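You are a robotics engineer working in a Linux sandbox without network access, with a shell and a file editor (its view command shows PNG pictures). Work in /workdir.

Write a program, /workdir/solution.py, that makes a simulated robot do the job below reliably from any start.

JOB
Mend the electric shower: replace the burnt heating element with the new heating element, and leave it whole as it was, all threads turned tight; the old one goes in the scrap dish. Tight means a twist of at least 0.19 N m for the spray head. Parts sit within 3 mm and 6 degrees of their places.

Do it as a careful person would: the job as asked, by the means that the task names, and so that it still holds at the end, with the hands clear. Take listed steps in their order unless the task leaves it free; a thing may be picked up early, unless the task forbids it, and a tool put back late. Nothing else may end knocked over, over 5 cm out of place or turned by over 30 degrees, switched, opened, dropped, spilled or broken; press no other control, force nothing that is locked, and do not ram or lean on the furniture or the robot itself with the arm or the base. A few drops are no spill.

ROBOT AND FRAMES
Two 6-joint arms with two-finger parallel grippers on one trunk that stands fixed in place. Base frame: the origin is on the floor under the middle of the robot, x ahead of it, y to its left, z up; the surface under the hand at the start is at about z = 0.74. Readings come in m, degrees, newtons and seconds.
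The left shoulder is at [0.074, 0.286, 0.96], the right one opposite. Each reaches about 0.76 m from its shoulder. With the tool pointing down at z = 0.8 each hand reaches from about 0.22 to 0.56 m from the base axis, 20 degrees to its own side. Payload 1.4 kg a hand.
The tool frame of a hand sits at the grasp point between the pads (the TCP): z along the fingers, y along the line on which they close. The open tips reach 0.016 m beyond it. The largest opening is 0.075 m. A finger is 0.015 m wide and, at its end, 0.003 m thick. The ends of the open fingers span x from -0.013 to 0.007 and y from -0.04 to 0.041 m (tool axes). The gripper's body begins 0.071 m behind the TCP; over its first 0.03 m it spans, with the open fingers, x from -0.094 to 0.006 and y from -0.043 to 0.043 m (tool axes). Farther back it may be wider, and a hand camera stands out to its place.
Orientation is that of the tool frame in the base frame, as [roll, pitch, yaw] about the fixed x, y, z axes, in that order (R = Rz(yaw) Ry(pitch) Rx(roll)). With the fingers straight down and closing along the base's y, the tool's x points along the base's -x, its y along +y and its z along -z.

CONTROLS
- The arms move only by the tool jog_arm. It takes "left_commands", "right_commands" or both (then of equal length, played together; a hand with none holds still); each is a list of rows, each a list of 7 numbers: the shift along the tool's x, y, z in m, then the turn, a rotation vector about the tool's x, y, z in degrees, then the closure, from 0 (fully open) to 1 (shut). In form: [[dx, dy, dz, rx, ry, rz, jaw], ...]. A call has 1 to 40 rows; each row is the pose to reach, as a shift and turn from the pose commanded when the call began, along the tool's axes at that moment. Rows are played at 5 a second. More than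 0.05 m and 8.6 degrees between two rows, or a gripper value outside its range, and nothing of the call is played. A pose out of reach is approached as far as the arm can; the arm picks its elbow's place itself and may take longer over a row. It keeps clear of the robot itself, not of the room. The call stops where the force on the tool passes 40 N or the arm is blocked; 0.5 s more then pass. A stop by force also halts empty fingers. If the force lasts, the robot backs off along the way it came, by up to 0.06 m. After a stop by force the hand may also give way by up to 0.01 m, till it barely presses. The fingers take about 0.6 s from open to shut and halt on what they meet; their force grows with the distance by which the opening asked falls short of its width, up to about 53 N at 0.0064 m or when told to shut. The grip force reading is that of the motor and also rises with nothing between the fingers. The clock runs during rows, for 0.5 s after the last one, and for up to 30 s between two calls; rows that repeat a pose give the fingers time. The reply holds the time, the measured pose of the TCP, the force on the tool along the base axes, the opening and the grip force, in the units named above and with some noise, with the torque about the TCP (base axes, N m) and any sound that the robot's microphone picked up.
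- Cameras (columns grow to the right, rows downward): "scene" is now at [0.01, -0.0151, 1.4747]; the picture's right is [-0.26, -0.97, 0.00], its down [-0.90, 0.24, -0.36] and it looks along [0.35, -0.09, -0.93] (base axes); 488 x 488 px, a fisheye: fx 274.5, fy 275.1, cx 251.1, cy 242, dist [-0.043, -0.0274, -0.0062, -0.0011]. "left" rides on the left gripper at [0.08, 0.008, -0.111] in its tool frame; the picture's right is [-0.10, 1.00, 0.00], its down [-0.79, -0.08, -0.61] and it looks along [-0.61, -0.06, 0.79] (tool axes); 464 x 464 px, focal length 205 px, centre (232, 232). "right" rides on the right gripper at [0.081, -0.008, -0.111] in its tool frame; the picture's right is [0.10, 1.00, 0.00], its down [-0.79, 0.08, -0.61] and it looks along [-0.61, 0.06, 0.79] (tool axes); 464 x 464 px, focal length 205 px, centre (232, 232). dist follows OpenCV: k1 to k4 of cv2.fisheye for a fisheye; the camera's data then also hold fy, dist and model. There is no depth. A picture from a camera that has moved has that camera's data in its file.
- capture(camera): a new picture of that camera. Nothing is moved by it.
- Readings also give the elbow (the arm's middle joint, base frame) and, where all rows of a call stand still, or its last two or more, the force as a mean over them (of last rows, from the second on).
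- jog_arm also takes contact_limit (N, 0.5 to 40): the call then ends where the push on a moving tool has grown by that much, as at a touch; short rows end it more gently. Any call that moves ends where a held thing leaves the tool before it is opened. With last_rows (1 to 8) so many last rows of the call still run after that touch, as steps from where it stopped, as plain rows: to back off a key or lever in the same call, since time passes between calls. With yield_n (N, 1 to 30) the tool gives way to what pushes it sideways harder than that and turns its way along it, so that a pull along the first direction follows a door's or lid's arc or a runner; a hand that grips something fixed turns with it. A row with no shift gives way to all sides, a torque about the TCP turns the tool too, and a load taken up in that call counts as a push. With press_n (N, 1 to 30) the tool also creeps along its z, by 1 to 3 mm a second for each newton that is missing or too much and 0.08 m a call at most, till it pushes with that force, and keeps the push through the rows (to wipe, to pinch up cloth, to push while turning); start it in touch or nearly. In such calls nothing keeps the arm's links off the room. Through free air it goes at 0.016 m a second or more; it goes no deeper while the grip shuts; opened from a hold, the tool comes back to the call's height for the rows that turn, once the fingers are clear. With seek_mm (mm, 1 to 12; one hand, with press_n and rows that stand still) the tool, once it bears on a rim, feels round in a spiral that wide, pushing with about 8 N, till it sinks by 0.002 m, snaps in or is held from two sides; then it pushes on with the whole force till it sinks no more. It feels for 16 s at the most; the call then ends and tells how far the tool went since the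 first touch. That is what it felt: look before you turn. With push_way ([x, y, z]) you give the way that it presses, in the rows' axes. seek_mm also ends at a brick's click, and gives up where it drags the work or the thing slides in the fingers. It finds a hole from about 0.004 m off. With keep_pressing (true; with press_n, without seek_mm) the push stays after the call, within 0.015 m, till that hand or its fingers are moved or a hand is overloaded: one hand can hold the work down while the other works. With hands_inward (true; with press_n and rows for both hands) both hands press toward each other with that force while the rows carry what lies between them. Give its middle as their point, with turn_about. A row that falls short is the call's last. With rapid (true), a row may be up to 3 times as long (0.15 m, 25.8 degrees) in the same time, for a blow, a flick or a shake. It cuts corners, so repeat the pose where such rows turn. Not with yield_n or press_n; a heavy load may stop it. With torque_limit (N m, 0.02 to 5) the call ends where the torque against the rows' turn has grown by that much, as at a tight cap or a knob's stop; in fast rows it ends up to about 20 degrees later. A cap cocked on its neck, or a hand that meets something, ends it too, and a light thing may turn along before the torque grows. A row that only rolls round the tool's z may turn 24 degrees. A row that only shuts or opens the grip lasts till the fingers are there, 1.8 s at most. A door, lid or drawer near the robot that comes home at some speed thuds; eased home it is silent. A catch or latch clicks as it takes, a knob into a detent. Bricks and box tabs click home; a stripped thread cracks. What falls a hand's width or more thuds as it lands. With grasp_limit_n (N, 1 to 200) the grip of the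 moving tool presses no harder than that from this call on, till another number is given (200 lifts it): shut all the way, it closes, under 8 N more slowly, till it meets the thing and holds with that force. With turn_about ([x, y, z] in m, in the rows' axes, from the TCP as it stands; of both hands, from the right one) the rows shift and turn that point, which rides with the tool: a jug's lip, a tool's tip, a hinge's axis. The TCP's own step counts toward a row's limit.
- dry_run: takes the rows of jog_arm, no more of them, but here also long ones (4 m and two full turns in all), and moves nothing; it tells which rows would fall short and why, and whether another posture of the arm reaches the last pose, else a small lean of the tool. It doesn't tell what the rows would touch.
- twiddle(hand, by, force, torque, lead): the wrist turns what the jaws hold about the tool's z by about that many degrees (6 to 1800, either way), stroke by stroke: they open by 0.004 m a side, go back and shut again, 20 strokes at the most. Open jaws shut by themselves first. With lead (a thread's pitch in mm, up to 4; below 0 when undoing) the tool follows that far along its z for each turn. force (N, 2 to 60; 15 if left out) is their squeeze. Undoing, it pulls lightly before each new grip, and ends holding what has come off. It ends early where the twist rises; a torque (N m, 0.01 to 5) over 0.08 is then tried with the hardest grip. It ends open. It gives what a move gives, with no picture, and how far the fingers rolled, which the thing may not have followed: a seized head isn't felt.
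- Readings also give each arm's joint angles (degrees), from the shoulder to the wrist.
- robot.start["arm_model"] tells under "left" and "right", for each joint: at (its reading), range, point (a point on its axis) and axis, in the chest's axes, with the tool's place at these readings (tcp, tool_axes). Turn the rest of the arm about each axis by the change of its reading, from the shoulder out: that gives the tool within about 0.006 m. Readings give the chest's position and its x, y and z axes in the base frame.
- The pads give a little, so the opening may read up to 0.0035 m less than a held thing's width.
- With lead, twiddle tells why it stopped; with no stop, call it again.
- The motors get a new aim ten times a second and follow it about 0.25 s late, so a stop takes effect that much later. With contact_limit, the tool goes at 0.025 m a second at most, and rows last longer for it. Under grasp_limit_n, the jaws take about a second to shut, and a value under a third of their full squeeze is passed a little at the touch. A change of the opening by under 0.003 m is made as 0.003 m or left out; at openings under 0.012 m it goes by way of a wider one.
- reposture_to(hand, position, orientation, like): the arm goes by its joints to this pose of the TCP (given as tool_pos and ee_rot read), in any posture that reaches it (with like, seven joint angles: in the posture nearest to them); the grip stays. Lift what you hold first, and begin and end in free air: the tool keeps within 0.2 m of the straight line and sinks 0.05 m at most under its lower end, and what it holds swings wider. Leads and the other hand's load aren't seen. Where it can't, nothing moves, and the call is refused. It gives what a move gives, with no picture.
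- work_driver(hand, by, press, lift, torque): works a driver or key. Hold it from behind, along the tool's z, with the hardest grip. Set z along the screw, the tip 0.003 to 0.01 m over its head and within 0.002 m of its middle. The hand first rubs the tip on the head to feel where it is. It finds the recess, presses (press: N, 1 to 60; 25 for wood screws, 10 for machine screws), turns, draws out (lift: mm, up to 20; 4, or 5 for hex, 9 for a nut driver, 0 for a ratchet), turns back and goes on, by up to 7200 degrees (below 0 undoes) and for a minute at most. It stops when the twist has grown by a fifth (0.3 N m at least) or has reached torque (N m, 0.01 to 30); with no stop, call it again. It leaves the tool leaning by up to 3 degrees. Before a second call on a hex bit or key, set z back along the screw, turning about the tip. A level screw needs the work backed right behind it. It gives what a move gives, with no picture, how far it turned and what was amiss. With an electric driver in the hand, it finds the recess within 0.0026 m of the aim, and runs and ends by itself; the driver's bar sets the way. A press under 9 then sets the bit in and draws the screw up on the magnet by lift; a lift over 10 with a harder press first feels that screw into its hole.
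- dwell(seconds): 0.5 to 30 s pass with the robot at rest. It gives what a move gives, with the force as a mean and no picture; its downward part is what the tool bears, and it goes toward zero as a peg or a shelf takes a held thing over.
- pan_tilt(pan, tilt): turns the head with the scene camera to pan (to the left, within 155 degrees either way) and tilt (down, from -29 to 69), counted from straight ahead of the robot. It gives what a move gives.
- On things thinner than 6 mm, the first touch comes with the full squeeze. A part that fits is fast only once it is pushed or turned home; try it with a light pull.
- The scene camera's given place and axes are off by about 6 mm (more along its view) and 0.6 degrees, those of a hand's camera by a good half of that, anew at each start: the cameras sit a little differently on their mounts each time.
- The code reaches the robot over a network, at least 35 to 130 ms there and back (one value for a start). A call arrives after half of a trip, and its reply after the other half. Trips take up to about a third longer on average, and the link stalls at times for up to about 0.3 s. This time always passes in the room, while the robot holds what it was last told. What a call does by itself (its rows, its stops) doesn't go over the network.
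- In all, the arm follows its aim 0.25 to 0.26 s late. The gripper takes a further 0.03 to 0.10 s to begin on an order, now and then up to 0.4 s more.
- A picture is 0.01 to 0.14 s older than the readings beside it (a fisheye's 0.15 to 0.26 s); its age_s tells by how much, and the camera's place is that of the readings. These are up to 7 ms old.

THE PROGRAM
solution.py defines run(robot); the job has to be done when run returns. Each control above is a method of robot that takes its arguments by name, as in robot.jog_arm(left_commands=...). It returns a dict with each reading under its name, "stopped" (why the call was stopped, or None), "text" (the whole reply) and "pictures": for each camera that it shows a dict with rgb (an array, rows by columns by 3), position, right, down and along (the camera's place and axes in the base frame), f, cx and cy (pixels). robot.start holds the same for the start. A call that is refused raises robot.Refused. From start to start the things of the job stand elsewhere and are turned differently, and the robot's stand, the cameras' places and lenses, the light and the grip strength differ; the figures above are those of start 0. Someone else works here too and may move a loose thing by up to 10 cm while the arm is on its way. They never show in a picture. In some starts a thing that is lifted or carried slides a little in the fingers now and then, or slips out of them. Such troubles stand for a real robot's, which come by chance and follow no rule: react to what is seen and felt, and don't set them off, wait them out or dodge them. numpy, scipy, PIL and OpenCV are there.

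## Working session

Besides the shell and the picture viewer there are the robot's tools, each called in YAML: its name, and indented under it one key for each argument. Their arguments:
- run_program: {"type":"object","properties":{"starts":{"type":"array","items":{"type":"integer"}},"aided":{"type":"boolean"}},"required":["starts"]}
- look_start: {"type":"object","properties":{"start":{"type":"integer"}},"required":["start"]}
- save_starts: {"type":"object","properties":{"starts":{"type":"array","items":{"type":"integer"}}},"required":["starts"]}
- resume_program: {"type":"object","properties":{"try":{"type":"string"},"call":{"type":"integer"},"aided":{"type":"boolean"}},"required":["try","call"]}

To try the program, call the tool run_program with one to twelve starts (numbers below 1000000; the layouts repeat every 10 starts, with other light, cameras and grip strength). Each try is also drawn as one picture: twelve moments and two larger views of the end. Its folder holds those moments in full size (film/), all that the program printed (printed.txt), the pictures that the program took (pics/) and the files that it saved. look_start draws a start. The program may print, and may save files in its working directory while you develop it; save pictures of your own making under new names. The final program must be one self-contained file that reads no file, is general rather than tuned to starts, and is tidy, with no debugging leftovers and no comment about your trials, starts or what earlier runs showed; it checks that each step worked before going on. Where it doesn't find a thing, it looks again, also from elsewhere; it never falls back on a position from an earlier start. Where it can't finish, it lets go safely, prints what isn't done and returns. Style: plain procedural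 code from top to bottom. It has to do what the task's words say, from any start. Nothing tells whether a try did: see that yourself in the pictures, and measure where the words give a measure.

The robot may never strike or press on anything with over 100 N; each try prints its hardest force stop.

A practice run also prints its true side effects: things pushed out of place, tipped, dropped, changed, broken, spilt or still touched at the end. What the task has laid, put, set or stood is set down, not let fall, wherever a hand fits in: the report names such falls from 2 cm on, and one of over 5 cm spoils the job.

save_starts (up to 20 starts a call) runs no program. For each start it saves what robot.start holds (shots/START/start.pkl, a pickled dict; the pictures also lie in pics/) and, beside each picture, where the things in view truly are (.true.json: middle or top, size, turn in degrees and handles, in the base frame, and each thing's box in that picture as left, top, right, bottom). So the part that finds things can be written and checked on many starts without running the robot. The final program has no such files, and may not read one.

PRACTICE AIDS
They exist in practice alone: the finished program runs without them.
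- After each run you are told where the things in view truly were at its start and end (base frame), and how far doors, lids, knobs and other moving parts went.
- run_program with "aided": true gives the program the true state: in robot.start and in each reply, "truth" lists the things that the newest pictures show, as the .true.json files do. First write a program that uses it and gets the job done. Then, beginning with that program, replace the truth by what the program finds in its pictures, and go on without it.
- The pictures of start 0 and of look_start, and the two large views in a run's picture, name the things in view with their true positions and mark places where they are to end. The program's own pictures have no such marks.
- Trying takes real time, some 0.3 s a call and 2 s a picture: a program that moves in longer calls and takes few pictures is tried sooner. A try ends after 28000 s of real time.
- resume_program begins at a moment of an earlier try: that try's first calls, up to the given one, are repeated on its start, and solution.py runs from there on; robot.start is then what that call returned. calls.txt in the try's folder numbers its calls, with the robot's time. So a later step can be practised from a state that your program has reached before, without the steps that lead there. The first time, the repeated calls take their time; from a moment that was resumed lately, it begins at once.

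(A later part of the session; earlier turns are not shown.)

```bash
cd /workdir && cat src/d_handle.py
```

```text
# ---------------------------------------------------------------- handling loose parts

HIGH = TABLE_Z + 0.18                            # the open fingers clear the whole shower at this height
MEETING = np.array([0.45, 0.0, TABLE_Z + 0.12])  # where the hands pass a part or show it to each other
TOWARD = {'left': 90, 'right': -90}              # headings from there to the arms' sides
SIDE_GRIP = 0.014                                # height on a lying part where it is taken across
BULGES = [(0.08, 0, -0.111), (-0.07, 0, -0.1), (0, 0, -0.1)]  # camera and body of the gripper


def grasp(part, T, heading, lean=None):
    """Tool pose that holds an upright part by its top."""
    return T @ pointing(UP * part['grip'], heading - bearing(T[:3, 0]), part['lean'] if lean is None else lean)


def side_grasp(T, lean, heading=0):
    """Tool pose that holds a lying part across its foot; the heading is counted from the way its top points."""
    return pointing(apply(T, UP * SIDE_GRIP), bearing(T[:3, 2]) + heading, lean + 90 - tilt(T))


def heading_of(T):
    return bearing(T[:3, 1]) - 90


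def opening_for(part):
    return min(OPEN, part['width'] + 0.024)


def obstacles():
    """Place, radius and height of what stands tall on the table."""
    shower = JOB['shower']
    things = [(shower[:3, 3], 0.058, top_of_shower()), (apply(shower, PIPE_GRIP), 0.035, 0.045)]
    return things + [(JOB['places'][part['name']][:3, 3], part['radius'], part['height'])
                     for part in (HEAD, BAFFLE, CHAMBER) if part['name'] in JOB['places']]


def top_of_shower():
    return max([0.06] + [part['seat'] + part['height'] for part in JOB['fitted']])


def roomy(T):
    return all(length(point[:2] - place[:2]) > radius + 0.05 or point[2] > TABLE_Z + height + 0.035
               for point in apply(T, BULGES) for place, radius, height in obstacles())


def close_on(hand, part, T):
    grip(hand, part['width'], part['name'])
    ARMS[hand].update(part=part, held=inverse(tool(hand)) @ T)


def holder_of(part):
    return next((hand for hand in OTHER if ARMS[hand]['part'] is part), None)


def by_its_top(hand):
    return ARMS[hand]['held'][2, 2] < -0.6


def let_go(hand):
    jaws(hand, opening_for(ARMS[hand]['part']))
    ARMS[hand]['part'] = None


def choose_hold(hand, part, T):
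    """The best grip that is to be had on a loose part, as a function from the part's pose to the tool's."""
    if tilt(T) < 30:
        holds = [partial(grasp, part, heading=facing(hand, T[:3, 3]), lean=part['lean'] + more) for more in (0, 10, 20, 30)]
    else:
        holds = [partial(side_grasp, lean=lean, heading=heading) for heading in (0, 180) for lean in (30, 20, 10, 0)]
    for margin in (8, 4):
        for hold in holds:
            if reachable(hand, hold(T), raised(hold(T), 0.04), margin=margin) and roomy(hold(T)):
                return hold
    raise RuntimeError(f'the {part["name"]} is out of reach')


def pick_up(part):
    """Take a loose part with the nearer hand and lift it a little."""
    T = JOB['places'].pop(part['name']) if part['name'] in JOB['places'] else locate(part)
    hand = nearer_hand(T[:3, 3])
    hold = choose_hold(hand, part, T)
    jaws(hand, opening_for(part))
    travel(hand, raised(hold(T), 0.04), HIGH - 0.04)
    T = see_loose(hand, part, [T])
    move(hand, settle(hand, raised(hold(T), 0.016)) @ hold(T))
    close_on(hand, part, T)
    move(hand, raised(ARMS[hand]['aim'], 0.035), step=0.015)
    see_held(hand, part)


def lowest(part, T):
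    """Height of the lowest point of a part in a pose."""
    return T[2, 3] + min(0, T[2, 2] * part['height']) - part['radius'] * np.hypot(T[0, 2], T[1, 2])


def carry(hand, T):
    """Bring the held part to a pose, no higher than it takes to pass over what stands on the way."""
    part, held = ARMS[hand]['part'], ARMS[hand]['held']
    now, floor = ARMS[hand]['aim'] @ held, TABLE_Z + 0.035
    line = np.linspace(now[:2, 3], T[:2, 3], 30)
    for place, radius, height in obstacles():
        if np.linalg.norm(line - place[:2], axis=1).min() < radius + part['radius'] + 0.03:
            floor = max(floor, TABLE_Z + height + 0.012)
    stations = [within_reach(hand, raised(end, floor - lowest(part, end)) @ inverse(held))
                for end in (now, T) if lowest(part, end) < floor]
    move(hand, *stations, T @ inverse(held), step=0.02)


def set_down(hand, T):
    """Carry the held part to a pose on the table, put it down and take the hand away."""
    part = ARMS[hand]['part']
    carry(hand, raised(T, 0.015))
    see_held(hand, part)
    goal = T @ inverse(ARMS[hand]['held'])
    move(hand, raised(goal, 0.01), raised(goal, -0.004), step=0.005)
    let_go(hand)
    move(hand, raised(goal, 0.04))
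    JOB['places'][part['name']] = T


def spot_for(part, near, suits):
    shower = JOB['shower']
    avoid = [(place, radius + 0.015) for place, radius, _ in obstacles()]
    avoid += [(apply(shower, (x, 0, 0)), 0.11) for x in (0.12, 0.22)]
    return free_spot(np.array(near), part['radius'] + 0.04, suits, avoid)


def park():
    """Stand the part that has come off on a free place of the table."""
    part, held = ARMS['right']['part'], ARMS['right']['held']

    def standing(place):
        return upright(place, facing('right', place) - heading_of(inverse(held)))

    def suits(place):
        return reachable('right', *(raised(standing(place), rise) @ inverse(held) for rise in (0, 0.08)))

    set_down('right', standing(spot_for(part, (0.26, -0.25), suits)))


def turn_round(hand):
    """Lay a part that is held the wrong way round down again, so that it can be taken the right way."""
    part, held = ARMS[hand]['part'], ARMS[hand]['held']
    now = ARMS[hand]['aim'] @ held
    side = np.sign(wrapped(bearing(now[:3, 2]) - facing(hand, now[:3, 3])))

    def laid(place):
        swing = facing(hand, place) + side * 75 - bearing(now[:3, 2])
        return pose(place + UP * part['radius']) @ turn('z', swing) @ pose(axes=now[:3, :3]) @ pose(-UP * SIDE_GRIP)

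    def suits(place):
        holds = laid(place) @ inverse(held), side_grasp(laid(place), 10)
        return nearer_hand(place) == hand and reachable(hand, *holds) and all(roomy(T) for T in holds)

    set_down(hand, laid(spot_for(part, (0.45, REST[hand][1] / 2), suits)))


def top_grasp(part, T):
    """Tool pose that holds a slanting part by its top, the camera underneath."""
    return pointing(apply(T, UP * part['grip']), bearing(T[:3, 2]) + 180, tilt(T) + part['lean'])


def see_offered(hand, giver):
    """Pose of the part in the other hand as this hand's camera sees it, and the picture."""
    arm, cam = ARMS[giver], look(hand)
    T, share = search(cam, arm['part']['shape'], [tool(giver) @ arm['held']], (6, 6, 6, 1, 1, 1), window=16)
    require(share > FOUND, f'the {hand} hand does not see the {arm["part"]["name"]}')
    return T, cam


def hand_over(giver):
    """Pass a part that is held across to the other hand, which takes it by its top."""
    taker, part, held = OTHER[giver], ARMS[giver]['part'], ARMS[giver]['held']
    offered = pose(MEETING) @ turn('yz', (60, TOWARD[taker])) @ pose(-UP * SIDE_GRIP)
    carry(giver, side_grasp(offered, np.degrees(np.arcsin(held[2, 2]))) @ held)
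    jaws(taker, opening_for(part))
    travel(taker, top_grasp(part, see_held(giver, part)) @ pose((0, 0, -0.035)), HIGH - 0.04)
    T, _ = see_offered(taker, giver)
    goal = top_grasp(part, T)
    move(taker, settle(taker, goal @ pose((0, 0, -0.016)), way=-goal[:3, 2]) @ goal)
    close_on(taker, part, T)
    let_go(giver)
    move(giver, ARMS[giver]['aim'] @ pose((0, 0, -0.06)))
    say('   held before', gap(np.eye(4), ARMS[taker]['held'] @ pose(UP * part['grip']))[:3] * 1000)
    see_held(taker, part)
    say('   held after', gap(np.eye(4), ARMS[taker]['held'] @ pose(UP * part['grip']))[:3] * 1000)


def measure_pins(hand):
    """Point the held element's foot at the other hand's camera to learn how its pins are turned."""
    arm, other = ARMS[hand], OTHER[hand]
    shown = pose(MEETING + UP * 0.05) @ turn('yz', (78, TOWARD[hand]))
    carry(hand, top_grasp(NEW, shown) @ arm['held'])
    shown = see_held(hand, NEW)
    spot = ARMS[other]['mount'][:3, 3] + (-0.018, 0, 0.078)
    stand = pointing(shown[:3, 3], bearing(shown[:3, 2]), 167 - tilt(shown)) @ pose(PAD - spot)
    jaws(other, OPEN)
    move(other, stand @ pose((0, 0, -0.06)), stand)
    T, cam = see_offered(other, hand)
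    brass = cv2.GaussianBlur(np.log(cam['image'][..., 1] / cam['image'][..., 0]), (0, 0), 3)
    yaws = np.arange(0, 180, 0.5)
    tips = np.array([[(T @ turn('z', yaw) @ pin @ pose(UP * 0.002))[:3, 3] for pin in PIN_PLACES] for yaw in yaws])
    glow = sample(brass, project(cam, tips))
    best = glow.sum(axis=1).argmax()
    say('   pins', yaws[best], glow[best] * 100, np.median(glow) * 100)
    shot(cam, [lathe((0, 0), (1.6, 0, BRASS), (1.6, 0.1, BRASS), at=at) for at in PIN_PLACES], T @ turn('z', yaws[best]), 0, [], 'pins')
    require(glow[best].min() - np.median(glow) > 0.04, 'the pins of the new element are not to be seen')
    arm['held'] = arm['held'] @ turn('z', bearing((inverse(shown) @ T)[:3, 0]) + yaws[best])
    move(other, stand @ pose((0, 0, -0.06)))
    rest(other)


def fetch(part):
    """Get a loose part into a hand that holds it by its top, and tell which hand that is."""
    for _ in range(6):
        hand = holder_of(part)
        if hand is None:
            pick_up(part)
        elif by_its_top(hand):
            return hand
        elif ARMS[hand]['held'][0, 2] < 0:
            hand_over(hand)
        else:
            turn_round(hand)
    raise RuntimeError(f'the {part["name"]} cannot be taken the right way round')
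```

```bash
cd /workdir && cat src/e_job.py; cat src/dbg.py; cat mk.py
```

```text
# ---------------------------------------------------------------- the shower as a whole

WORK_PLACE, WORK_YAW = np.array([0.385, -0.035, TABLE_Z]), 105


def seat(part, above=0.0):
    return JOB['shower'] @ pose(UP * (part['seat'] + above))


def crosswise():
    """Heading of the right hand at which it stands across the pipe."""
    return bearing(JOB['shower'][:3, 0]) - 90


def prepare():
    JOB.update(fitted=[BURNT, CHAMBER, BAFFLE, HEAD], places={})
    play({hand: path(hand, pointing(REST[hand], 0)) for hand in OTHER})
    JOB['robot'].pan_tilt(pan=-5, tilt=55)
    for hand in OTHER:
        calibrate_camera(hand)


def learn_arm(hand, stands, doubt):
    """Look at the shower from several stands (turn, lean, distance, height) to learn the arm's joint offsets."""
    views, known = [], JOB['shower']
    for yaw, lean, back, height in stands:
        place = JOB['shower'][:3, 3]
        way = facing(hand, place)
        move(hand, within_reach(hand, pointing(apply(upright(place, way), (-back, 0, height)), way + yaw, lean), 6))
        T, share = search(look(hand), shower_shape(*JOB['fitted']), [JOB['shower']], ANYWHERE,
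                          window=24, scales=(0.88, 1.0, 1.12))
        require(share > FOUND, f'the {hand} hand does not see the shower')
        views.append((ARMS[hand]['angles'], inverse(tool(hand)) @ T))
        JOB['shower'] = calibrate_joints(hand, views, known, doubt)


def find_shower():
    JOB['shower'] = spot_shower(survey('left', 'right'))
    learn_arm('right', [(0, 10, 0.10, 0.21), (-45, 0, 0.12, 0.19), (0, 40, 0.11, 0.16), (25, 35, 0.08, 0.19)], 0.01)


def carry_shower(goal):
    """Take the closed shower by its spray head and set it down at the goal."""
    def holds(start, lean):
        return [grasp(HEAD, T @ pose(UP * HEAD['seat']), bearing(T[:3, 0]) + yaw, lean) for T in (start, goal)]

    yaws = [facing('right', T[:3, 3]) - bearing(T[:3, 0]) for T in (JOB['shower'], goal)]
    yaw = yaws[0] + wrapped(yaws[1] - yaws[0]) / 2
    leans = [lean for lean in range(5, 45, 5)
             if reachable('right', *(raised(T, rise) for T in holds(JOB['shower'], lean) for rise in (0, 0.04)))]
    require(leans, 'the shower is out of reach')
    jaws('right', OPEN)
    travel('right', raised(holds(JOB['shower'], leans[0])[0], 0.035), HIGH)
    take, put = holds(see_shower('right'), leans[0])
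    JOB.setdefault('home', upright(np.r_[JOB['shower'][:2, 3], TABLE_Z], bearing(JOB['shower'][:3, 0])))
    move('right', settle('right', raised(take, 0.022), 0.002) @ take)
    grip('right', HEAD['width'], HEAD['name'])
    move('right', raised(take, 0.025), raised(put, 0.025), step=0.015, swing=4)
    move('right', raised(put, 0.002), step=0.006)
    jaws('right', OPEN)
    move('right', raised(put, 0.04))
    JOB['shower'] = goal
    require(length(see_shower('right')[:2, 3] - goal[:2, 3]) < 0.02, 'the shower was not set down at its place')


def bring_closer():
    def suits(place):
        return reachable('right', pointing(place + UP * 0.175, facing('right', place)), margin=4)

    carry_shower(upright(free_spot(WORK_PLACE, 0.095, suits), WORK_YAW))


def learn_left_arm():
    move('right', pointing((0.30, -0.22, HIGH + 0.02), 10))
    learn_arm('left', [(0, 10, 0.13, 0.21), (-30, 15, 0.15, 0.19), (10, 40, 0.15, 0.14)], 0.001)


def watch_shower():
    """Bring the open left hand to a stand above the pipe from which its camera sees all of the shower."""
    jaws('left', OPEN)
    travel('left', JOB['shower'] @ pointing((0.135, 0, 0.125), 180, 42), HIGH - 0.04)


def hold_pipe():
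    """Steady the shower with the left hand."""
    watch_shower()
    goal = see_shower('left') @ pointing(PIPE_GRIP, 180, 50)
    jaws('left', 0.055)
    move('left', settle('left', raised(goal, 0.008), 0.0015) @ goal)
    grip('left', PIPE_WIDTH, 'pipe')


# ---------------------------------------------------------------- taking it apart

PITCH, THREAD, STROKE = 0.004, 0.008, 120


def grip_seated(part, turned=0):
    """Close the right hand on a part that sits in the shower."""
    jaws('right', opening_for(part))
    travel('right', raised(grasp(part, seat(part), crosswise() + turned), 0.04), HIGH - 0.02)
    see_shower('right')
    goal = grasp(part, seat(part), crosswise() + turned)
    move('right', settle('right', raised(goal, 0.008)) @ goal)
    close_on('right', part, seat(part))


def stroke(first, last, heights, push=0.0, swing=6.0, **options):
    """Turn the right hand round the spray head's axis while it goes from one height to another."""
    count = int(abs(last - first) / swing + 0.999)
    goals = [grasp(HEAD, seat(HEAD, height), crosswise() + turned)
             for turned, height in np.linspace((first, heights[0]), (last, heights[1]), count + 1)[1:]]
    return play({'right': path('right', *goals, push=UP * push, swing=swing + 1)}, **options)


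def unscrew_head():
    first, last, height = -STROKE / 2, STROKE / 2, 0.0
    grip_seated(HEAD, first)
    for count in range(1, 12):
        risen = min(height + PITCH * STROKE / 360, THREAD)
        stroke(first, last, (height, risen), push=1)
        height = risen
        if count >= 7:
            before = tool('right')[2, 3]
            move('right', raised(ARMS['right']['aim'], 0.025), step=0.006)
            if tool('right')[2, 3] - before > 0.017:
                JOB['fitted'].remove(HEAD)
                return
            move('right', grasp(HEAD, seat(HEAD, height), crosswise() + last))
        jaws('right', OPEN)
        stroke(last, first, (height, height), swing=7.0)
        grip('right', HEAD['width'], HEAD['name'])
    raise RuntimeError('the spray head does not come off')


def pull_out(part):
    """Pull harder and harder, the left hand pushing back, until the part lets go of its seat."""
    start = tool('right')[2, 3]
    for force in range(8, 52, 3):
        before, pushing = tool('right')[2, 3], ARMS['left']['push']
        paths = {hand: path(hand, ARMS[hand]['aim'], push=UP * force * share) for hand, share in (('right', 1.0), ('left', -0.7))}
        if 'short' in JOB['robot'].dry_run(**rows('left', paths['left']))['text']:
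            ARMS['left']['push'] = pushing
            del paths['left']
        play(paths)
        if 'pop' in JOB['reply']['text'] or tool('right')[2, 3] - before > 0.012:
            break
    else:
        raise RuntimeError(f'the {part["name"]} does not come out')
    free = raised(ARMS['right']['aim'], max(0.055, tool('right')[2, 3] - start))
    play({'right': path('right', free), 'left': path('left', raised(ARMS['left']['aim'], 0.008))})
    JOB['fitted'].remove(part)


def take_off_head():
    hold_pipe()
    unscrew_head()
    park()


def take_off_baffle():
    grip_seated(BAFFLE)
    JOB['fitted'].remove(BAFFLE)
    park()


def take_off_chamber():
    grip_seated(CHAMBER)
    pull_out(CHAMBER)
    watch_shower()
    park()


def take_out_burnt():
    hold_pipe()
    grip_seated(BURNT)
    pull_out(BURNT)
    watch_shower()


def laid_at(hand, place):
    """Pose, as flat as the hand can make it, in which the held element touches down to lie at a place."""
    held, way = ARMS[hand]['held'], facing(hand, place)
    for lean in sorted(range(0, 51, 5), key=lambda lean: abs((pointing(place, way, lean) @ held)[2, 2]))[:4]:
        T = pointing(place, way, lean) @ held
        T = pose(place - 0.02 * unit(T[:3, 2] * (1, 1, 0)) + UP * (T[2, 3] - lowest(BURNT, T)), T[:3, :3])
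        if reachable(hand, T @ inverse(held), raised(T, 0.04) @ inverse(held), margin=4):
            return T
    return None


def lay(hand, place):
    T = laid_at(hand, place)
    require(T is not None, 'the place for the burnt element is out of reach')
    carry(hand, raised(T, 0.04))
    goal = T @ inverse(ARMS[hand]['held'])
    move(hand, goal, step=0.01)
    let_go(hand)
    move(hand, raised(goal @ pose((0, 0, -0.03)), 0.02), within_reach(hand, raised(goal @ pose((0, 0, -0.03)), 0.06)))
    return see_loose(hand, BURNT, ways_to_rest(BURNT, place)[1:10], window=22)


def scrap():
    """Lay the burnt element in the dish; if that is too far for the hand that has it, the other one takes over."""
    if holder_of(BURNT) is None:
        pick_up(BURNT)
    hand = holder_of(BURNT)
    survey(OTHER[hand])
    require('dish' in JOB, 'the dish is not to be seen')
    if laid_at(hand, JOB['dish']) is None:
        def suits(place):
            return nearer_hand(place) != hand and abs(place[1] - 0.03) > 0.03 and laid_at(hand, place) is not None

        JOB['places'][BURNT['name']] = lay(hand, free_spot(MEETING, 0.06, suits, [(place, 0.08) for place, _, _ in obstacles()]))
        rest(hand)
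        pick_up(BURNT)
        hand = holder_of(BURNT)
    for _ in range(3):
        dish, way = JOB['dish'], facing(hand, JOB['dish'])
        carry(hand, within_reach(hand, pointing(apply(upright(dish, way), (-0.03, 0, 0.115)), way, 40)) @ ARMS[hand]['held'])
        cam = look(hand)
        see_held(hand, BURNT, cam)
        if see_dish(with_colours(cam)) and length(JOB['dish'] - dish) < 0.03:
            break
    T = lay(hand, JOB['dish'])
    require(length(apply(T, UP * BURNT['height'] / 2)[:2] - JOB['dish'][:2]) < 0.05, 'the burnt element is not in the dish')
    rest(hand)


# ---------------------------------------------------------------- putting it together

def see_both(hand, eye):
    """Pose of the held part as against its seat, and the line of sight to it."""
    part, cam = ARMS[hand]['part'], look(eye)
    T = tool(hand) @ ARMS[hand]['held']
    shower = see_shower(eye, cam, placed(part['shape'], T))
    T = see_held(hand, part, cam, placed(shower_shape(*JOB['fitted']), shower))
    return inverse(seat(part)) @ T, unit(apply(inverse(seat(part)), T[:3, 3]) - apply(inverse(seat(part)), cam['at'][:3, 3]))


def set_in(hand, entry, heading):
    """Lower the held part onto its seat with a light push, aiming anew after each miss, until it goes in."""
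    arm = ARMS[hand]
    part = arm['part']
    yaw = wrapped(heading - heading_of(seat(part) @ inverse(arm['held'])))
    spin = turn('z', 180 * round(yaw / 180) if part is NEW else yaw)
    carry(hand, seat(part, entry + 0.008) @ spin)
    see_both(hand, hand)
    goal = seat(part, entry) @ spin @ inverse(arm['held'])
    goal = settle(hand, raised(goal, 0.005), 0.0007) @ goal
    for attempt in range(10):
        move(hand, raised(goal, 0.008), raised(goal, 0.002), step=0.004)
        move(hand, raised(goal, -0.006), push=-3 * UP, step=0.004)
        T, sight = see_both(hand, hand)
        say('   set_in', part['name'], attempt, fmt(T @ inverse(spin)), 'sight', sight * 100)
        if T[2, 3] < entry - 0.004:
            return
        miss = T[:3, 3] + sight * (entry - T[2, 3]) / sight[2] - UP * entry
        say('   miss', miss * 1000)
        goal = pose(-seat(part)[:3, :3] @ miss) @ goal
    raise RuntimeError(f'the {part["name"]} does not go into its seat')


def push_home(hand):
    part = ARMS[hand]['part']
    for force in range(8, 42, 5):
        move(hand, ARMS[hand]['aim'], push=-force * UP)
        if 'heard' in JOB['reply']['text']:
            break
    move(hand, raised(ARMS[hand]['aim'], 0.002))
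    say('   pushed', fmt(see_both(hand, hand)[0]))


def leave_seated(hand):
    JOB['fitted'].append(ARMS[hand]['part'])
    let_go(hand)
    move(hand, raised(ARMS[hand]['aim'], 0.045))
    see_shower(hand)


def fetch_element():
    measure_pins(fetch(NEW))


def fit_element():
    hand = fetch(NEW)
    set_in(hand, 0.007, facing(hand, JOB['shower'][:3, 3]))
    push_home(hand)
    leave_seated(hand)
    if hand == 'left':
        rest('left')


def fit_chamber():
    hand = fetch(CHAMBER)
    set_in(hand, 0.006, facing(hand, JOB['shower'][:3, 3]))
    push_home(hand)
    leave_seated(hand)


def fit_baffle():
    hand = fetch(BAFFLE)
    set_in(hand, 0.006, facing(hand, JOB['shower'][:3, 3]))
    leave_seated(hand)


STEPS = [('set up the cameras', prepare), ('find the shower', find_shower), ('bring the shower closer', bring_closer),
         ('learn the left arm', learn_left_arm), ('take off the spray head', take_off_head),
         ('take off the baffle plate', take_off_baffle), ('take off the chamber', take_off_chamber),
         ('pull the burnt element', take_out_burnt), ('scrap the burnt element', scrap),
         ('fetch the new element', fetch_element), ('fit the new element', fit_element),
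         ('fit the chamber', fit_chamber), ('fit the baffle plate', fit_baffle)]


def run(robot):
    set_up(robot)
    for name, step in STEPS:
        step()


# ================================================================ debugging (not part of the final program)
import pickle, base64, traceback, inspect
np.set_printoptions(precision=1, suppress=True, linewidth=200)
DBG = dict(calls=0, motion=0, n=0, log=open('log.txt', 'w'), truth=None, step='')
def say(*a): print(*a, file=DBG['log'], flush=True)
class Proxy:
    def __init__(s, r): s.r = r; s.start = r.start; s.Refused = r.Refused
    def __getattr__(s, k):
        def f(*a, **kw):
            out = getattr(s.r, k)(*a, **kw); DBG['calls'] += 1
            if k != 'capture' and k != 'dry_run': DBG['motion'] = DBG['calls']
            if out.get('truth'): DBG['truth'] = out['truth']
            if k == 'dry_run': say('  dry', out['text'][:200].replace('\n', ' '))
            if k not in ('capture', 'pan_tilt', 'dry_run'):
                ex = [l for l in out['text'].split('\n') if not l.startswith(('time:', 'left_', 'right_', 'chest', 'head pan', 'left joints allow', 'right joints allow'))]
                hs = [h for h in OTHER if h + '_commands' in kw] or [kw.get('hand', 'right')]
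                for h in hs:
                    rd = pose(out[h + '_tool_pos']) @ turn('xyz', out[h + '_ee_rot']); g = gap(ARMS[h]['sent'], rd)
                    say(f"  #{DBG['calls']} t{out['time']:.0f} {who()} {h[0]} n{len(kw.get(h + '_commands', []))} p{np.array(out[h + '_tool_pos']) * 1000} lag{g[:3] * 1000}{np.degrees(g[3:])} F{out[h + '_wrist_force']} T{out[h + '_torque']} w{out[h + '_width']}", ' '.join(ex))
            return out
        return f
def who(): return '/'.join([f.function for f in inspect.stack(0)[2:8] if f.function not in ('play', 'move', 'run', 'f', '<lambda>', '<genexpr>', '<listcomp>', 'logged', '<module>') and f.filename == __file__][:3][::-1])
def fmt(T): return f"{T[:3, 3] * 1000} yaw{bearing(T[:3, 0]):.1f} tilt{np.degrees(T[:2, 2])}"
def truths():
    return ' | '.join(f"{t['name'][:9]} {t['centre']} y{t['yaw']} t{t['tilt']} {t['foot_top_z']}" for t in DBG['truth'] or [] if 'centre' in t and t['name'] not in ('leaflet', 'kitchen light switch'))
def shot(cam, shape, T, share, behind, tag):
    DBG['n'] += 1
    uv = outline(cam, placed(shape, T), behind)[1]
    if len(uv) < 2: uv = np.array([[0., 0], [464, 464]])
    c = (uv.min(0) + uv.max(0)) / 2; h = max(45, (uv.max(0) - uv.min(0)).max() / 2 + 12); sc = 340 / 2 / h; box = c - h
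    im = cv2.warpAffine(np.clip(cam['image'][:, :, ::-1] - 12, 0, 255).astype(np.uint8), np.array([[sc, 0, -box[0] * sc], [0, sc, -box[1] * sc]]), (340, 340), flags=cv2.INTER_CUBIC)
    for u in (uv - box) * sc: cv2.circle(im, tuple(int(round(x * 8)) for x in u), 7, (255, 0, 255), -1, cv2.LINE_AA, 3)
    if 'table' not in cam: im = np.ascontiguousarray(im[::-1, ::-1])
    cv2.putText(im, f"{DBG['n']} {tag[-34:]} {share:.2f}", (2, 12), 0, 0.42, (0, 255, 255), 1)
    cv2.imwrite(f"v{DBG['n']:03d}.jpg", im)
    pickle.dump(dict(pic=cam['data'], at=cam['at'], f=cam['f'], centre=cam['centre'], hidden=cv2.imencode('.png', cam['hidden'])[1], shape=shape, behind=behind, T=T, truth=DBG['truth'], tag=tag, tools={h: tool(h) for h in OTHER}), open(f"v{DBG['n']:03d}.pkl", 'wb'))
    say(f"v{DBG['n']} {tag} share {share:.2f} {fmt(T)}")
def wrap_fit(f):
    def logged(cam, shape, guess, spread, behind=(), **kw):
        DBG['depth'] = DBG.get('depth', 0) + 1
        try: T, share = f(cam, shape, guess, spread, behind, **kw)
        finally: DBG['depth'] -= 1
        if not DBG['depth']: shot(cam, shape, T, share, behind, who())
        return T, share
    return logged
fit, search = wrap_fit(fit), wrap_fit(search)
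def checkpoint(name):
    state = dict(job={k: v for k, v in JOB.items() if k not in ('robot', 'reply')}, arms=ARMS, call=DBG['motion'], n=DBG['n'])
    state['job']['fitted'] = [p['name'] for p in JOB.get('fitted', [])]
    state['arms'] = {h: dict(a, part=a['part'] and a['part']['name']) for h, a in ARMS.items()}
    pickle.dump(state, open(f'state_{name}.pkl', 'wb')); say(f"== {name} call {DBG['motion']} t={JOB['reply']['time']}", truths())
def restore(robot, blob):
    s = pickle.loads(base64.b64decode(blob)); JOB.update(s['job']); ARMS.update(s['arms']); JOB['robot'] = robot
    JOB['fitted'] = [p for n in JOB['fitted'] for p in (HEAD, BAFFLE, CHAMBER, BURNT, NEW) if p['name'] == n]
    for a in ARMS.values(): a['part'] = next((p for p in (HEAD, BAFFLE, CHAMBER, BURNT, NEW) if p['name'] == a.get('part')), None)
    DBG['calls'] = DBG['motion'] = s['call']; take_readings(robot.start)
def peek():
    JOB['robot'].capture(camera='scene'); say('   truth:', truths())
def wrap_step(k, f):
    def logged():
        checkpoint(k); f()
    return logged
real_run, real_set_up = run, set_up
def run(robot):
    global STEPS, set_up, FIRST, BLOB
    robot = Proxy(robot)
    if BLOB:
        now = np.radians(robot.start['right_joint angles'] + robot.start['left_joint angles'])[[0, 1, 3, 4, 5, 6, 7, 8, 10, 11, 12, 13]]
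        FIRST, BLOB = min(BLOB, key=lambda b: length(np.concatenate([pickle.loads(base64.b64decode(b[1]))['arms'][h]['angles'] for h in ('right', 'left')]) - now))
    STEPS = [(n, wrap_step(k, f)) for k, (n, f) in enumerate(STEPS)][FIRST:LAST]
    if BLOB: set_up = lambda r: restore(r, BLOB)
    try:
        real_run(robot); checkpoint(FIRST + len(STEPS))
        if 'experiment' in globals(): experiment()
    except Exception:
        traceback.print_exc(limit=-4); say(traceback.format_exc())
    for h in OTHER: say(h, 'offset', np.degrees(ARMS[h]['offset']), 'mount', gap(MOUNT[h], ARMS[h]['mount'])[:3] * 1000)
import sys, base64, pickle, glob, os
# usage: mk.py final | mk.py [last=N] [from=022_start0:9,022_start1:9] [first=K] [exp=file]
os.chdir('/workdir')
a = dict(x.split('=') for x in sys.argv[1:] if '=' in x)
src = ''.join(open(f).read() for f in sorted(glob.glob('src/[a-z]_*.py')))
if 'final' not in sys.argv:
    blobs = []
    for x in a['from'].split(',') if 'from' in a else []:
        run, k = x.split(':'); raw = open(f'runs/{run}/state_{k}.pkl', 'rb').read()
        blobs.append((int(a.get('first', k if k.isdigit() else 99)), base64.b64encode(raw).decode()))
        print('resume', run, 'call', pickle.loads(raw)['call'])
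    src += f"\n\nFIRST, LAST, BLOB = 0, {a.get('last', None)}, {blobs!r}\n" + open('src/dbg.py').read()
    if 'exp' in a: src += '\n' + open(a['exp']).read()
else:
    src = ''.join(l for l in src.splitlines(True) if not l.lstrip().startswith(('say(', 'shot(')))
compile(src, 'solution.py', 'exec'); open('solution.py', 'w').write(src)
```

View /workdir/start0/pics/000_scene.png

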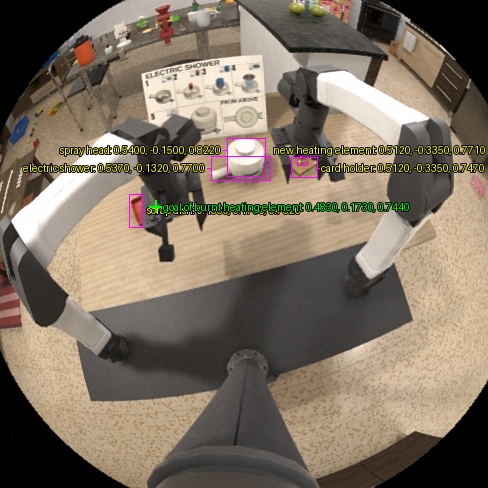

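```bash
cd /workdir && ls runs | tail -20; ls runs/026_start1 | head -50 | tr '\n' ' '; ./lg.sh 026 "set_in|miss|pushed|==|heard" 230 | tail -60; cat lg.sh vs.py lib.py
```

```text
015_start6
016_start0
016_start13
016_start6
017_start13
017_start6
018_start0
018_start6
019_start6
020_start6
021_start0
021_start1
021_start6
022_start0
022_start1
022_start6
023_start0
024_start1
025_start0
026_start1
calls.txt film film.png log.txt pics printed.txt solution.py state_10.pkl state_11.pkl state_12.pkl state_13.pkl state_9.pkl v001.jpg v001.pkl v002.jpg v002.pkl v003.jpg v003.pkl v004.jpg v004.pkl v005.jpg v005.pkl v006.jpg v006.pkl v007.jpg v007.pkl v008.jpg v008.pkl v009.jpg v009.pkl v010.jpg v010.pkl v011.jpg v011.pkl v012.jpg v012.pkl v013.jpg v013.pkl v014.jpg v014.pkl v015.jpg v015.pkl v016.jpg v016.pkl v017.jpg v017.pkl v018.jpg v018.pkl v019.jpg v019.pkl   #209 t300 fit_element/set_in l n8 p[382.7 -27.2 834.8] lag[-0.9  0.4 -2.5][0.1 0.5 0.2] F[-1.4, 1.2, 0.3] T[0.01, 0.03, 0.02] w0.0233 
  #210 t301 fit_element/set_in l n4 p[381.8 -27.  830.2] lag[ 2.2 -2.7 10.4][-1.  -0.6  0.2] F[-3.2, 2.8, 2.8] T[-0.02, -0.08, 0.03] w0.0233 
v14 set_in/see_both/see_shower share 0.75 [371.4 -39.3 744.8] yaw116.5 tilt[ 0.6 -0.5]
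v15 set_in/see_both/see_held share 0.67 [370.7 -38.  773.8] yaw-63.6 tilt[ 1.2 -0.5]
   set_in new element 1 [1.8 0.2 3. ] yaw-0.1 tilt[-0.3 -0.6] sight [-55.7   2.6 -83. ]
   miss [4.5 0.  0. ]
  #212 t304 fit_element/set_in l n8 p[386.  -32.  838.4] lag[ 0.3 -0.6  1.3][-0.2  0.1  0.1] F[0.8, -0.2, 0.9] T[0.0, 0.01, 0.02] w0.0233 
  #213 t305 fit_element/set_in l n4 p[385.3 -32.  836.1] lag[ 3.7 -3.9 16.6][-1.1 -1.1  0. ] F[0.1, 0.1, 7.3] T[-0.01, 0.03, 0.02] w0.0233 
v16 set_in/see_both/see_shower share 0.72 [371.1 -39.8 745.4] yaw116.4 tilt[ 0.4 -0.8]
v17 set_in/see_both/see_held share 0.59 [374.3 -42.8 779.8] yaw-63.7 tilt[ 1.  -1.2]
   set_in new element 2 [-3.6 -1.5  8.5] yaw-0.1 tilt[-0.7 -0.4] sight [-56.2   2.6 -82.7]
   miss [-4.6 -1.5  0. ]
  #215 t308 fit_element/set_in l n8 p[381.8 -28.  836.4] lag[-0.4  0.2 -0.9][0.2 0.2 0. ] F[0.3, -0.2, -1.3] T[-0.03, 0.04, -0.01] w0.0233 
  #216 t309 fit_element/set_in l n4 p[380.9 -27.8 830.5] lag[ 2.7 -2.9 10.6][-0.7 -0.7 -0.1] F[0.0, -0.4, 3.5] T[0.0, -0.02, -0.02] w0.0233 
v18 set_in/see_both/see_shower share 0.76 [370.8 -40.  745.1] yaw116.5 tilt[ 0.5 -0.5]
v19 set_in/see_both/see_held share 0.68 [370.1 -38.8 773.9] yaw-63.9 tilt[ 1.  -0.7]
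   set_in new element 3 [1.7 0.2 2.8] yaw-0.3 tilt[-0.4 -0.3] sight [-55.5   2.6 -83.2]
  #220 t313 fit_element/push_home l n2 p[380.3 -27.8 827.4] lag[ 24.2 -21.7  51.8][-5.3 -6.3 -0.2] F[0.4, 0.0, 17.7] T[-0.1, -0.04, 0.02] w0.0233 heard: snap
   pushed [1.7 0.3 1.9] yaw179.7 tilt[-0.5 -0.6]
== 11 call 226 t=321.2 electric  [0.377, -0.02, 0.77] y-62.0 t0 [0.74, 0.8] | baffle pl [0.324, -0.401, 0.752] y-112.0 t0 [0.74, 0.765] | new heati [0.386, -0.036, 0.791] y-60.0 t0 [0.766, 0.815] | heating c [0.285, -0.108, 0.768]
  #236 t334 fit_chamber/set_in/carry r n13 p[385.4 -27.5 842.5] lag[0.7 1.  3.1][ 0.1  0.  -0. ] F[-0.2, 0.5, -0.1] T[-0.06, 0.03, -0.01] w0.049 
v25 set_in/see_both/see_shower share 0.61 [368.3 -36.4 741. ] yaw117.4 tilt[ 0.1 -0.5]
v26 set_in/see_both/see_held share 0.73 [372.5 -36.9 787.4] yaw129.8 tilt[ 0.8 -1.6]
  #238 t335 fit_chamber/set_in/settle r n2 p[382.3 -26.1 835.1] lag[ 1.8 -0.2  3.1][ 0.4  0.2 -0.2] F[-2.5, -1.9, 0.3] T[-0.03, 0.08, -0.03] w0.049 
  #239 t336 fit_chamber/set_in/settle r n2 p[379.1 -25.6 831.3] lag[0.  0.1 1.7][ 0.3  0.2 -0. ] F[0.0, 0.4, 0.5] T[0.0, 0.0, 0.05] w0.049 
  #240 t337 fit_chamber/set_in/settle r n2 p[380.4 -25.3 832.5] lag[0.2 0.7 2.3][ 0.4  0.1 -0. ] F[0.2, 0.2, -0.9] T[-0.03, -0.03, 0.02] w0.049 
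  #241 t338 fit_chamber/set_in r n3 p[379.8 -26.  829.8] lag[-0.5  0.3  2.9][0.5 0.  0. ] F[-0.5, -0.1, 0.3] T[0.01, 0.0, 0.01] w0.049 
  #242 t340 fit_chamber/set_in r n4 p[378.3 -26.2 823.5] lag[ 1.6  3.  12.3][ 0.8 -0.5  0.1] F[-1.4, -1.5, 5.1] T[0.09, 0.03, 0.02] w0.049 
v27 set_in/see_both/see_shower share 0.66 [366.8 -35.  740.3] yaw117.9 tilt[-0.1 -0.5]
v28 set_in/see_both/see_held share 0.70 [366.1 -36.7 768.3] yaw130.9 tilt[ 0.1 -0.5]
   set_in heating chamber 0 [-1.   1.3  3. ] yaw-0.3 tilt[-0.1 -0.2] sight [ 16.6 -52.6 -83.4]
   miss [-1.6  3.2  0. ]
  #244 t343 fit_chamber/set_in r n8 p[382.2 -23.  829.3] lag[-0.1  0.4  2.3][ 0.   0.2 -0. ] F[0.4, -0.8, -1.0] T[-0.01, 0.0, -0.01] w0.049 
  #245 t344 fit_chamber/set_in r n4 p[381.5 -23.5 823.6] lag[ 2.8  2.9 12.5][ 0.9 -0.7 -0. ] F[-1.7, -1.0, 2.9] T[-0.02, 0.07, -0.02] w0.049 
v29 set_in/see_both/see_shower share 0.64 [366.7 -35.6 740.4] yaw117.7 tilt[-0.  -0.5]
v30 set_in/see_both/see_held share 0.73 [369.8 -33.8 768. ] yaw130.7 tilt[-0.  -0.6]
   set_in heating chamber 1 [ 0.3 -3.7  2.7] yaw-0.3 tilt[-0.1  0.1] sight [ 16.5 -53.1 -83.1]
   miss [-0.3 -1.5  0. ]
  #247 t347 fit_chamber/set_in r n8 p[380.7 -24.6 825.9] lag[-0.1 -0.8 -1.1][-0.3  0.4  0. ] F[-0.7, -0.8, -0.8] T[0.0, -0.01, 0.04] w0.049 
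  #248 t348 fit_chamber/set_in r n4 p[379.3 -23.9 819.2] lag[2.1 2.9 8. ][ 0.6 -0.6 -0. ] F[-0.4, -0.5, 2.4] T[0.02, 0.03, -0.03] w0.049 
v31 set_in/see_both/see_shower share 0.64 [367.  -35.8 740.9] yaw117.7 tilt[-0.2 -0.5]
v32 set_in/see_both/see_held share 0.76 [367.3 -34.6 764.2] yaw130.7 tilt[-0.  -0.4]
   set_in heating chamber 2 [ 1.1 -1.  -1.7] yaw-0.3 tilt[-0.  -0.2] sight [ 16.4 -52.6 -83.5]
  #253 t353 fit_chamber/push_home r n2 p[378.  -24.1 813.9] lag[28.4 25.7 50.8][ 6.2 -6.3  0. ] F[0.1, -0.9, 19.6] T[0.43, 0.26, 0.08] w0.049 heard: snap
   pushed [ 1.2 -1.  -3. ] yaw13.0 tilt[-0.9 -0.3]
== 12 call 257 t=357.8 electric  [0.378, -0.021, 0.77] y-62.0 t0 [0.74, 0.8] | baffle pl [0.324, -0.401, 0.752] y-112.0 t0 [0.74, 0.765] | new heati [0.386, -0.037, 0.791] y-61.0 t0 [0.766, 0.815] | heating c [0.386, -0.037, 0.793
  #267 t373 fit_baffle/set_in/carry r n24 p[380.2 -28.6 865.1] lag[ 0.6 -1.9  0.3][ 0.2 -0.2 -0.6] F[-0.5, 0.3, -0.1] T[0.05, -0.03, 0.0] w0.0206 
v38 set_in/see_both/see_shower share 0.63 [367.6 -35.4 741.1] yaw117.7 tilt[ 0.1 -0.5]
v39 set_in/see_both/see_held share 0.68 [368.7 -38.6 830.6] yaw129.7 tilt[-0.4 -1.3]
  #269 t375 fit_baffle/set_in/settle r n2 p[381.3 -27.2 863.4] lag[ 2.  -1.6  2.1][ 0.2  0.2 -0.5] F[-1.6, -0.6, 0.2] T[-0.03, 0.05, -0.05] w0.0206 
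  #270 t376 fit_baffle/set_in/settle r n2 p[378.1 -25.3 860.7] lag[ 0.4 -1.   1.1][ 0.2  0.2 -0.3] F[0.1, -0.2, 0.5] T[0.01, 0.0, -0.01] w0.0206 
  #271 t377 fit_baffle/set_in/settle r n2 p[379.1 -23.7 863.2] lag[0.4 0.9 3.1][ 0.3  0.1 -0.2] F[0.3, 0.2, 0.8] T[-0.06, 0.01, 0.0] w0.0206 
  #272 t378 fit_baffle/set_in/settle r n2 p[377.3 -24.7 860.4] lag[-1.6  1.4  1.9][ 0.2  0.1 -0. ] F[2.8, 1.9, -0.2] T[0.0, 0.09, 0.02] w0.0206 
  #273 t379 fit_baffle/set_in/settle r n2 p[379.4 -25.1 862.2] lag[-1.1  1.7  3. ][ 0.2 -0.   0. ] F[-0.3, -0.7, 0.1] T[-0.02, 0.01, -0.03] w0.0206 
  #274 t380 fit_baffle/set_in r n3 p[379.6 -25.  858.9] lag[-0.9  2.1  3.1][ 0.3 -0.1  0.1] F[0.1, -1.2, 0.3] T[-0.01, 0.01, -0.04] w0.0206 
  #275 t381 fit_baffle/set_in r n4 p[379.  -26.2 849. ] lag[1.7 3.6 9.1][ 0.7 -0.7  0.1] F[1.0, 0.8, 3.4] T[0.06, 0.06, 0.0] w0.0206 
v40 set_in/see_both/see_shower share 0.62 [367.7 -36.6 741. ] yaw117.4 tilt[-0.  -0.4]
v41 set_in/see_both/see_held share 0.71 [366.8 -37.4 815.3] yaw130.6 tilt[0.6 0.2]
   set_in baffle plate 0 [ 0.2  0.9 -0.7] yaw0.5 tilt[ 0.3 -0.9] sight [ 18.8 -58.1 -79.2]
== 13 call 278 t=384.2 electric  [0.377, -0.021, 0.77] y-63.0 t0 [0.74, 0.8] | baffle pl [0.386, -0.036, 0.828] y-50.0 t0 [0.815, 0.84] | new heati [0.385, -0.037, 0.791] y-61.0 t0 [0.766, 0.815] | heating c [0.385, -0.037, 0.793]
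#!/bin/bash
# usage: lg.sh run [grep pattern] [width]
grep -E "${2:-.}" runs/$1*/log.txt | cut -c1-${3:-190}
import sys, glob, cv2, numpy as np
# usage: vs.py run [1-5,9 | -3 (last three)] [run2 sel ...]
fs = []
for r, sel in zip(sys.argv[1::2], sys.argv[2::2]):
    for run in sorted(glob.glob(f'/workdir/runs/{r}*')):
        all_ = sorted(glob.glob(run + '/v*.jpg'))
        if sel == 'all': fs += all_
        elif sel[0] == '-': fs += all_[int(sel):]
        else:
            want = [k for x in sel.split(',') for k in (range(int(x.split('-')[0]), int(x.split('-')[-1]) + 1))]
            fs += [f for f in all_ if int(f[-7:-4]) in want]
ims = [cv2.imread(f) for f in fs]; cols = len(ims) if len(ims) < 4 else 3 if len(ims) in (5, 6, 9) else 4 if len(ims) <= 16 else 6
while len(ims) % cols: ims.append(ims[0] * 0)
im = np.vstack([np.hstack(ims[i:i + cols]) for i in range(0, len(ims), cols)])
if cols == 6: im = cv2.resize(im, None, fx=0.72, fy=0.72, interpolation=cv2.INTER_AREA)
cv2.imwrite('/workdir/tmp/m.png', im)
import glob, pickle, sys
def say(*a): pass
def shot(*a): pass
exec(''.join(open(f).read() for f in sorted(glob.glob('/workdir/src/[a-z]_*.py'))))
np.set_printoptions(precision=1, suppress=True, linewidth=200)
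def load(run, n):
    d = pickle.load(open(glob.glob(f'/workdir/runs/{run}*/v{n:03d}.pkl')[0], 'rb'))
    cam = dict(at=d['at'], f=d['f'], centre=d['centre'], data=d['pic'], hidden=cv2.imdecode(d['hidden'], 0),
               image=cv2.GaussianBlur(d['pic']['rgb'].astype(np.float32), (0, 0), 0.6) + 12)
    return cam, d
def crop(img, c, h, size=340):
    sc = size / 2 / h
    return cv2.warpAffine(img, np.array([[sc, 0, -(c[0] - h) * sc], [0, sc, -(c[1] - h) * sc]]), (size, size), flags=cv2.INTER_CUBIC)
def overlay(cam, shape, T, behind=(), h=None, text=''):
    uv = outline(cam, placed(shape, T), behind)[1]
    c = (uv.min(0) + uv.max(0)) / 2; h = h or max(35, (uv.max(0) - uv.min(0)).max() / 2 + 12)
    im = crop(np.clip(cam['image'][:, :, ::-1] - 12, 0, 255).astype(np.uint8), c, h)
    for u in (uv - c + h) * 170 / h: cv2.circle(im, tuple(int(round(x * 8)) for x in u), 7, (255, 0, 255), -1, cv2.LINE_AA, 3)
    im = np.ascontiguousarray(im[::-1, ::-1]); cv2.putText(im, text, (2, 12), 0, 0.42, (0, 255, 255), 1)
    return im
def sheet(ims, cols=4):
    ims = list(ims)
    while len(ims) % cols: ims.append(ims[0] * 0)
    cv2.imwrite('/workdir/tmp/m.png', np.vstack([np.hstack(ims[i:i + cols]) for i in range(0, len(ims), cols)]))
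```

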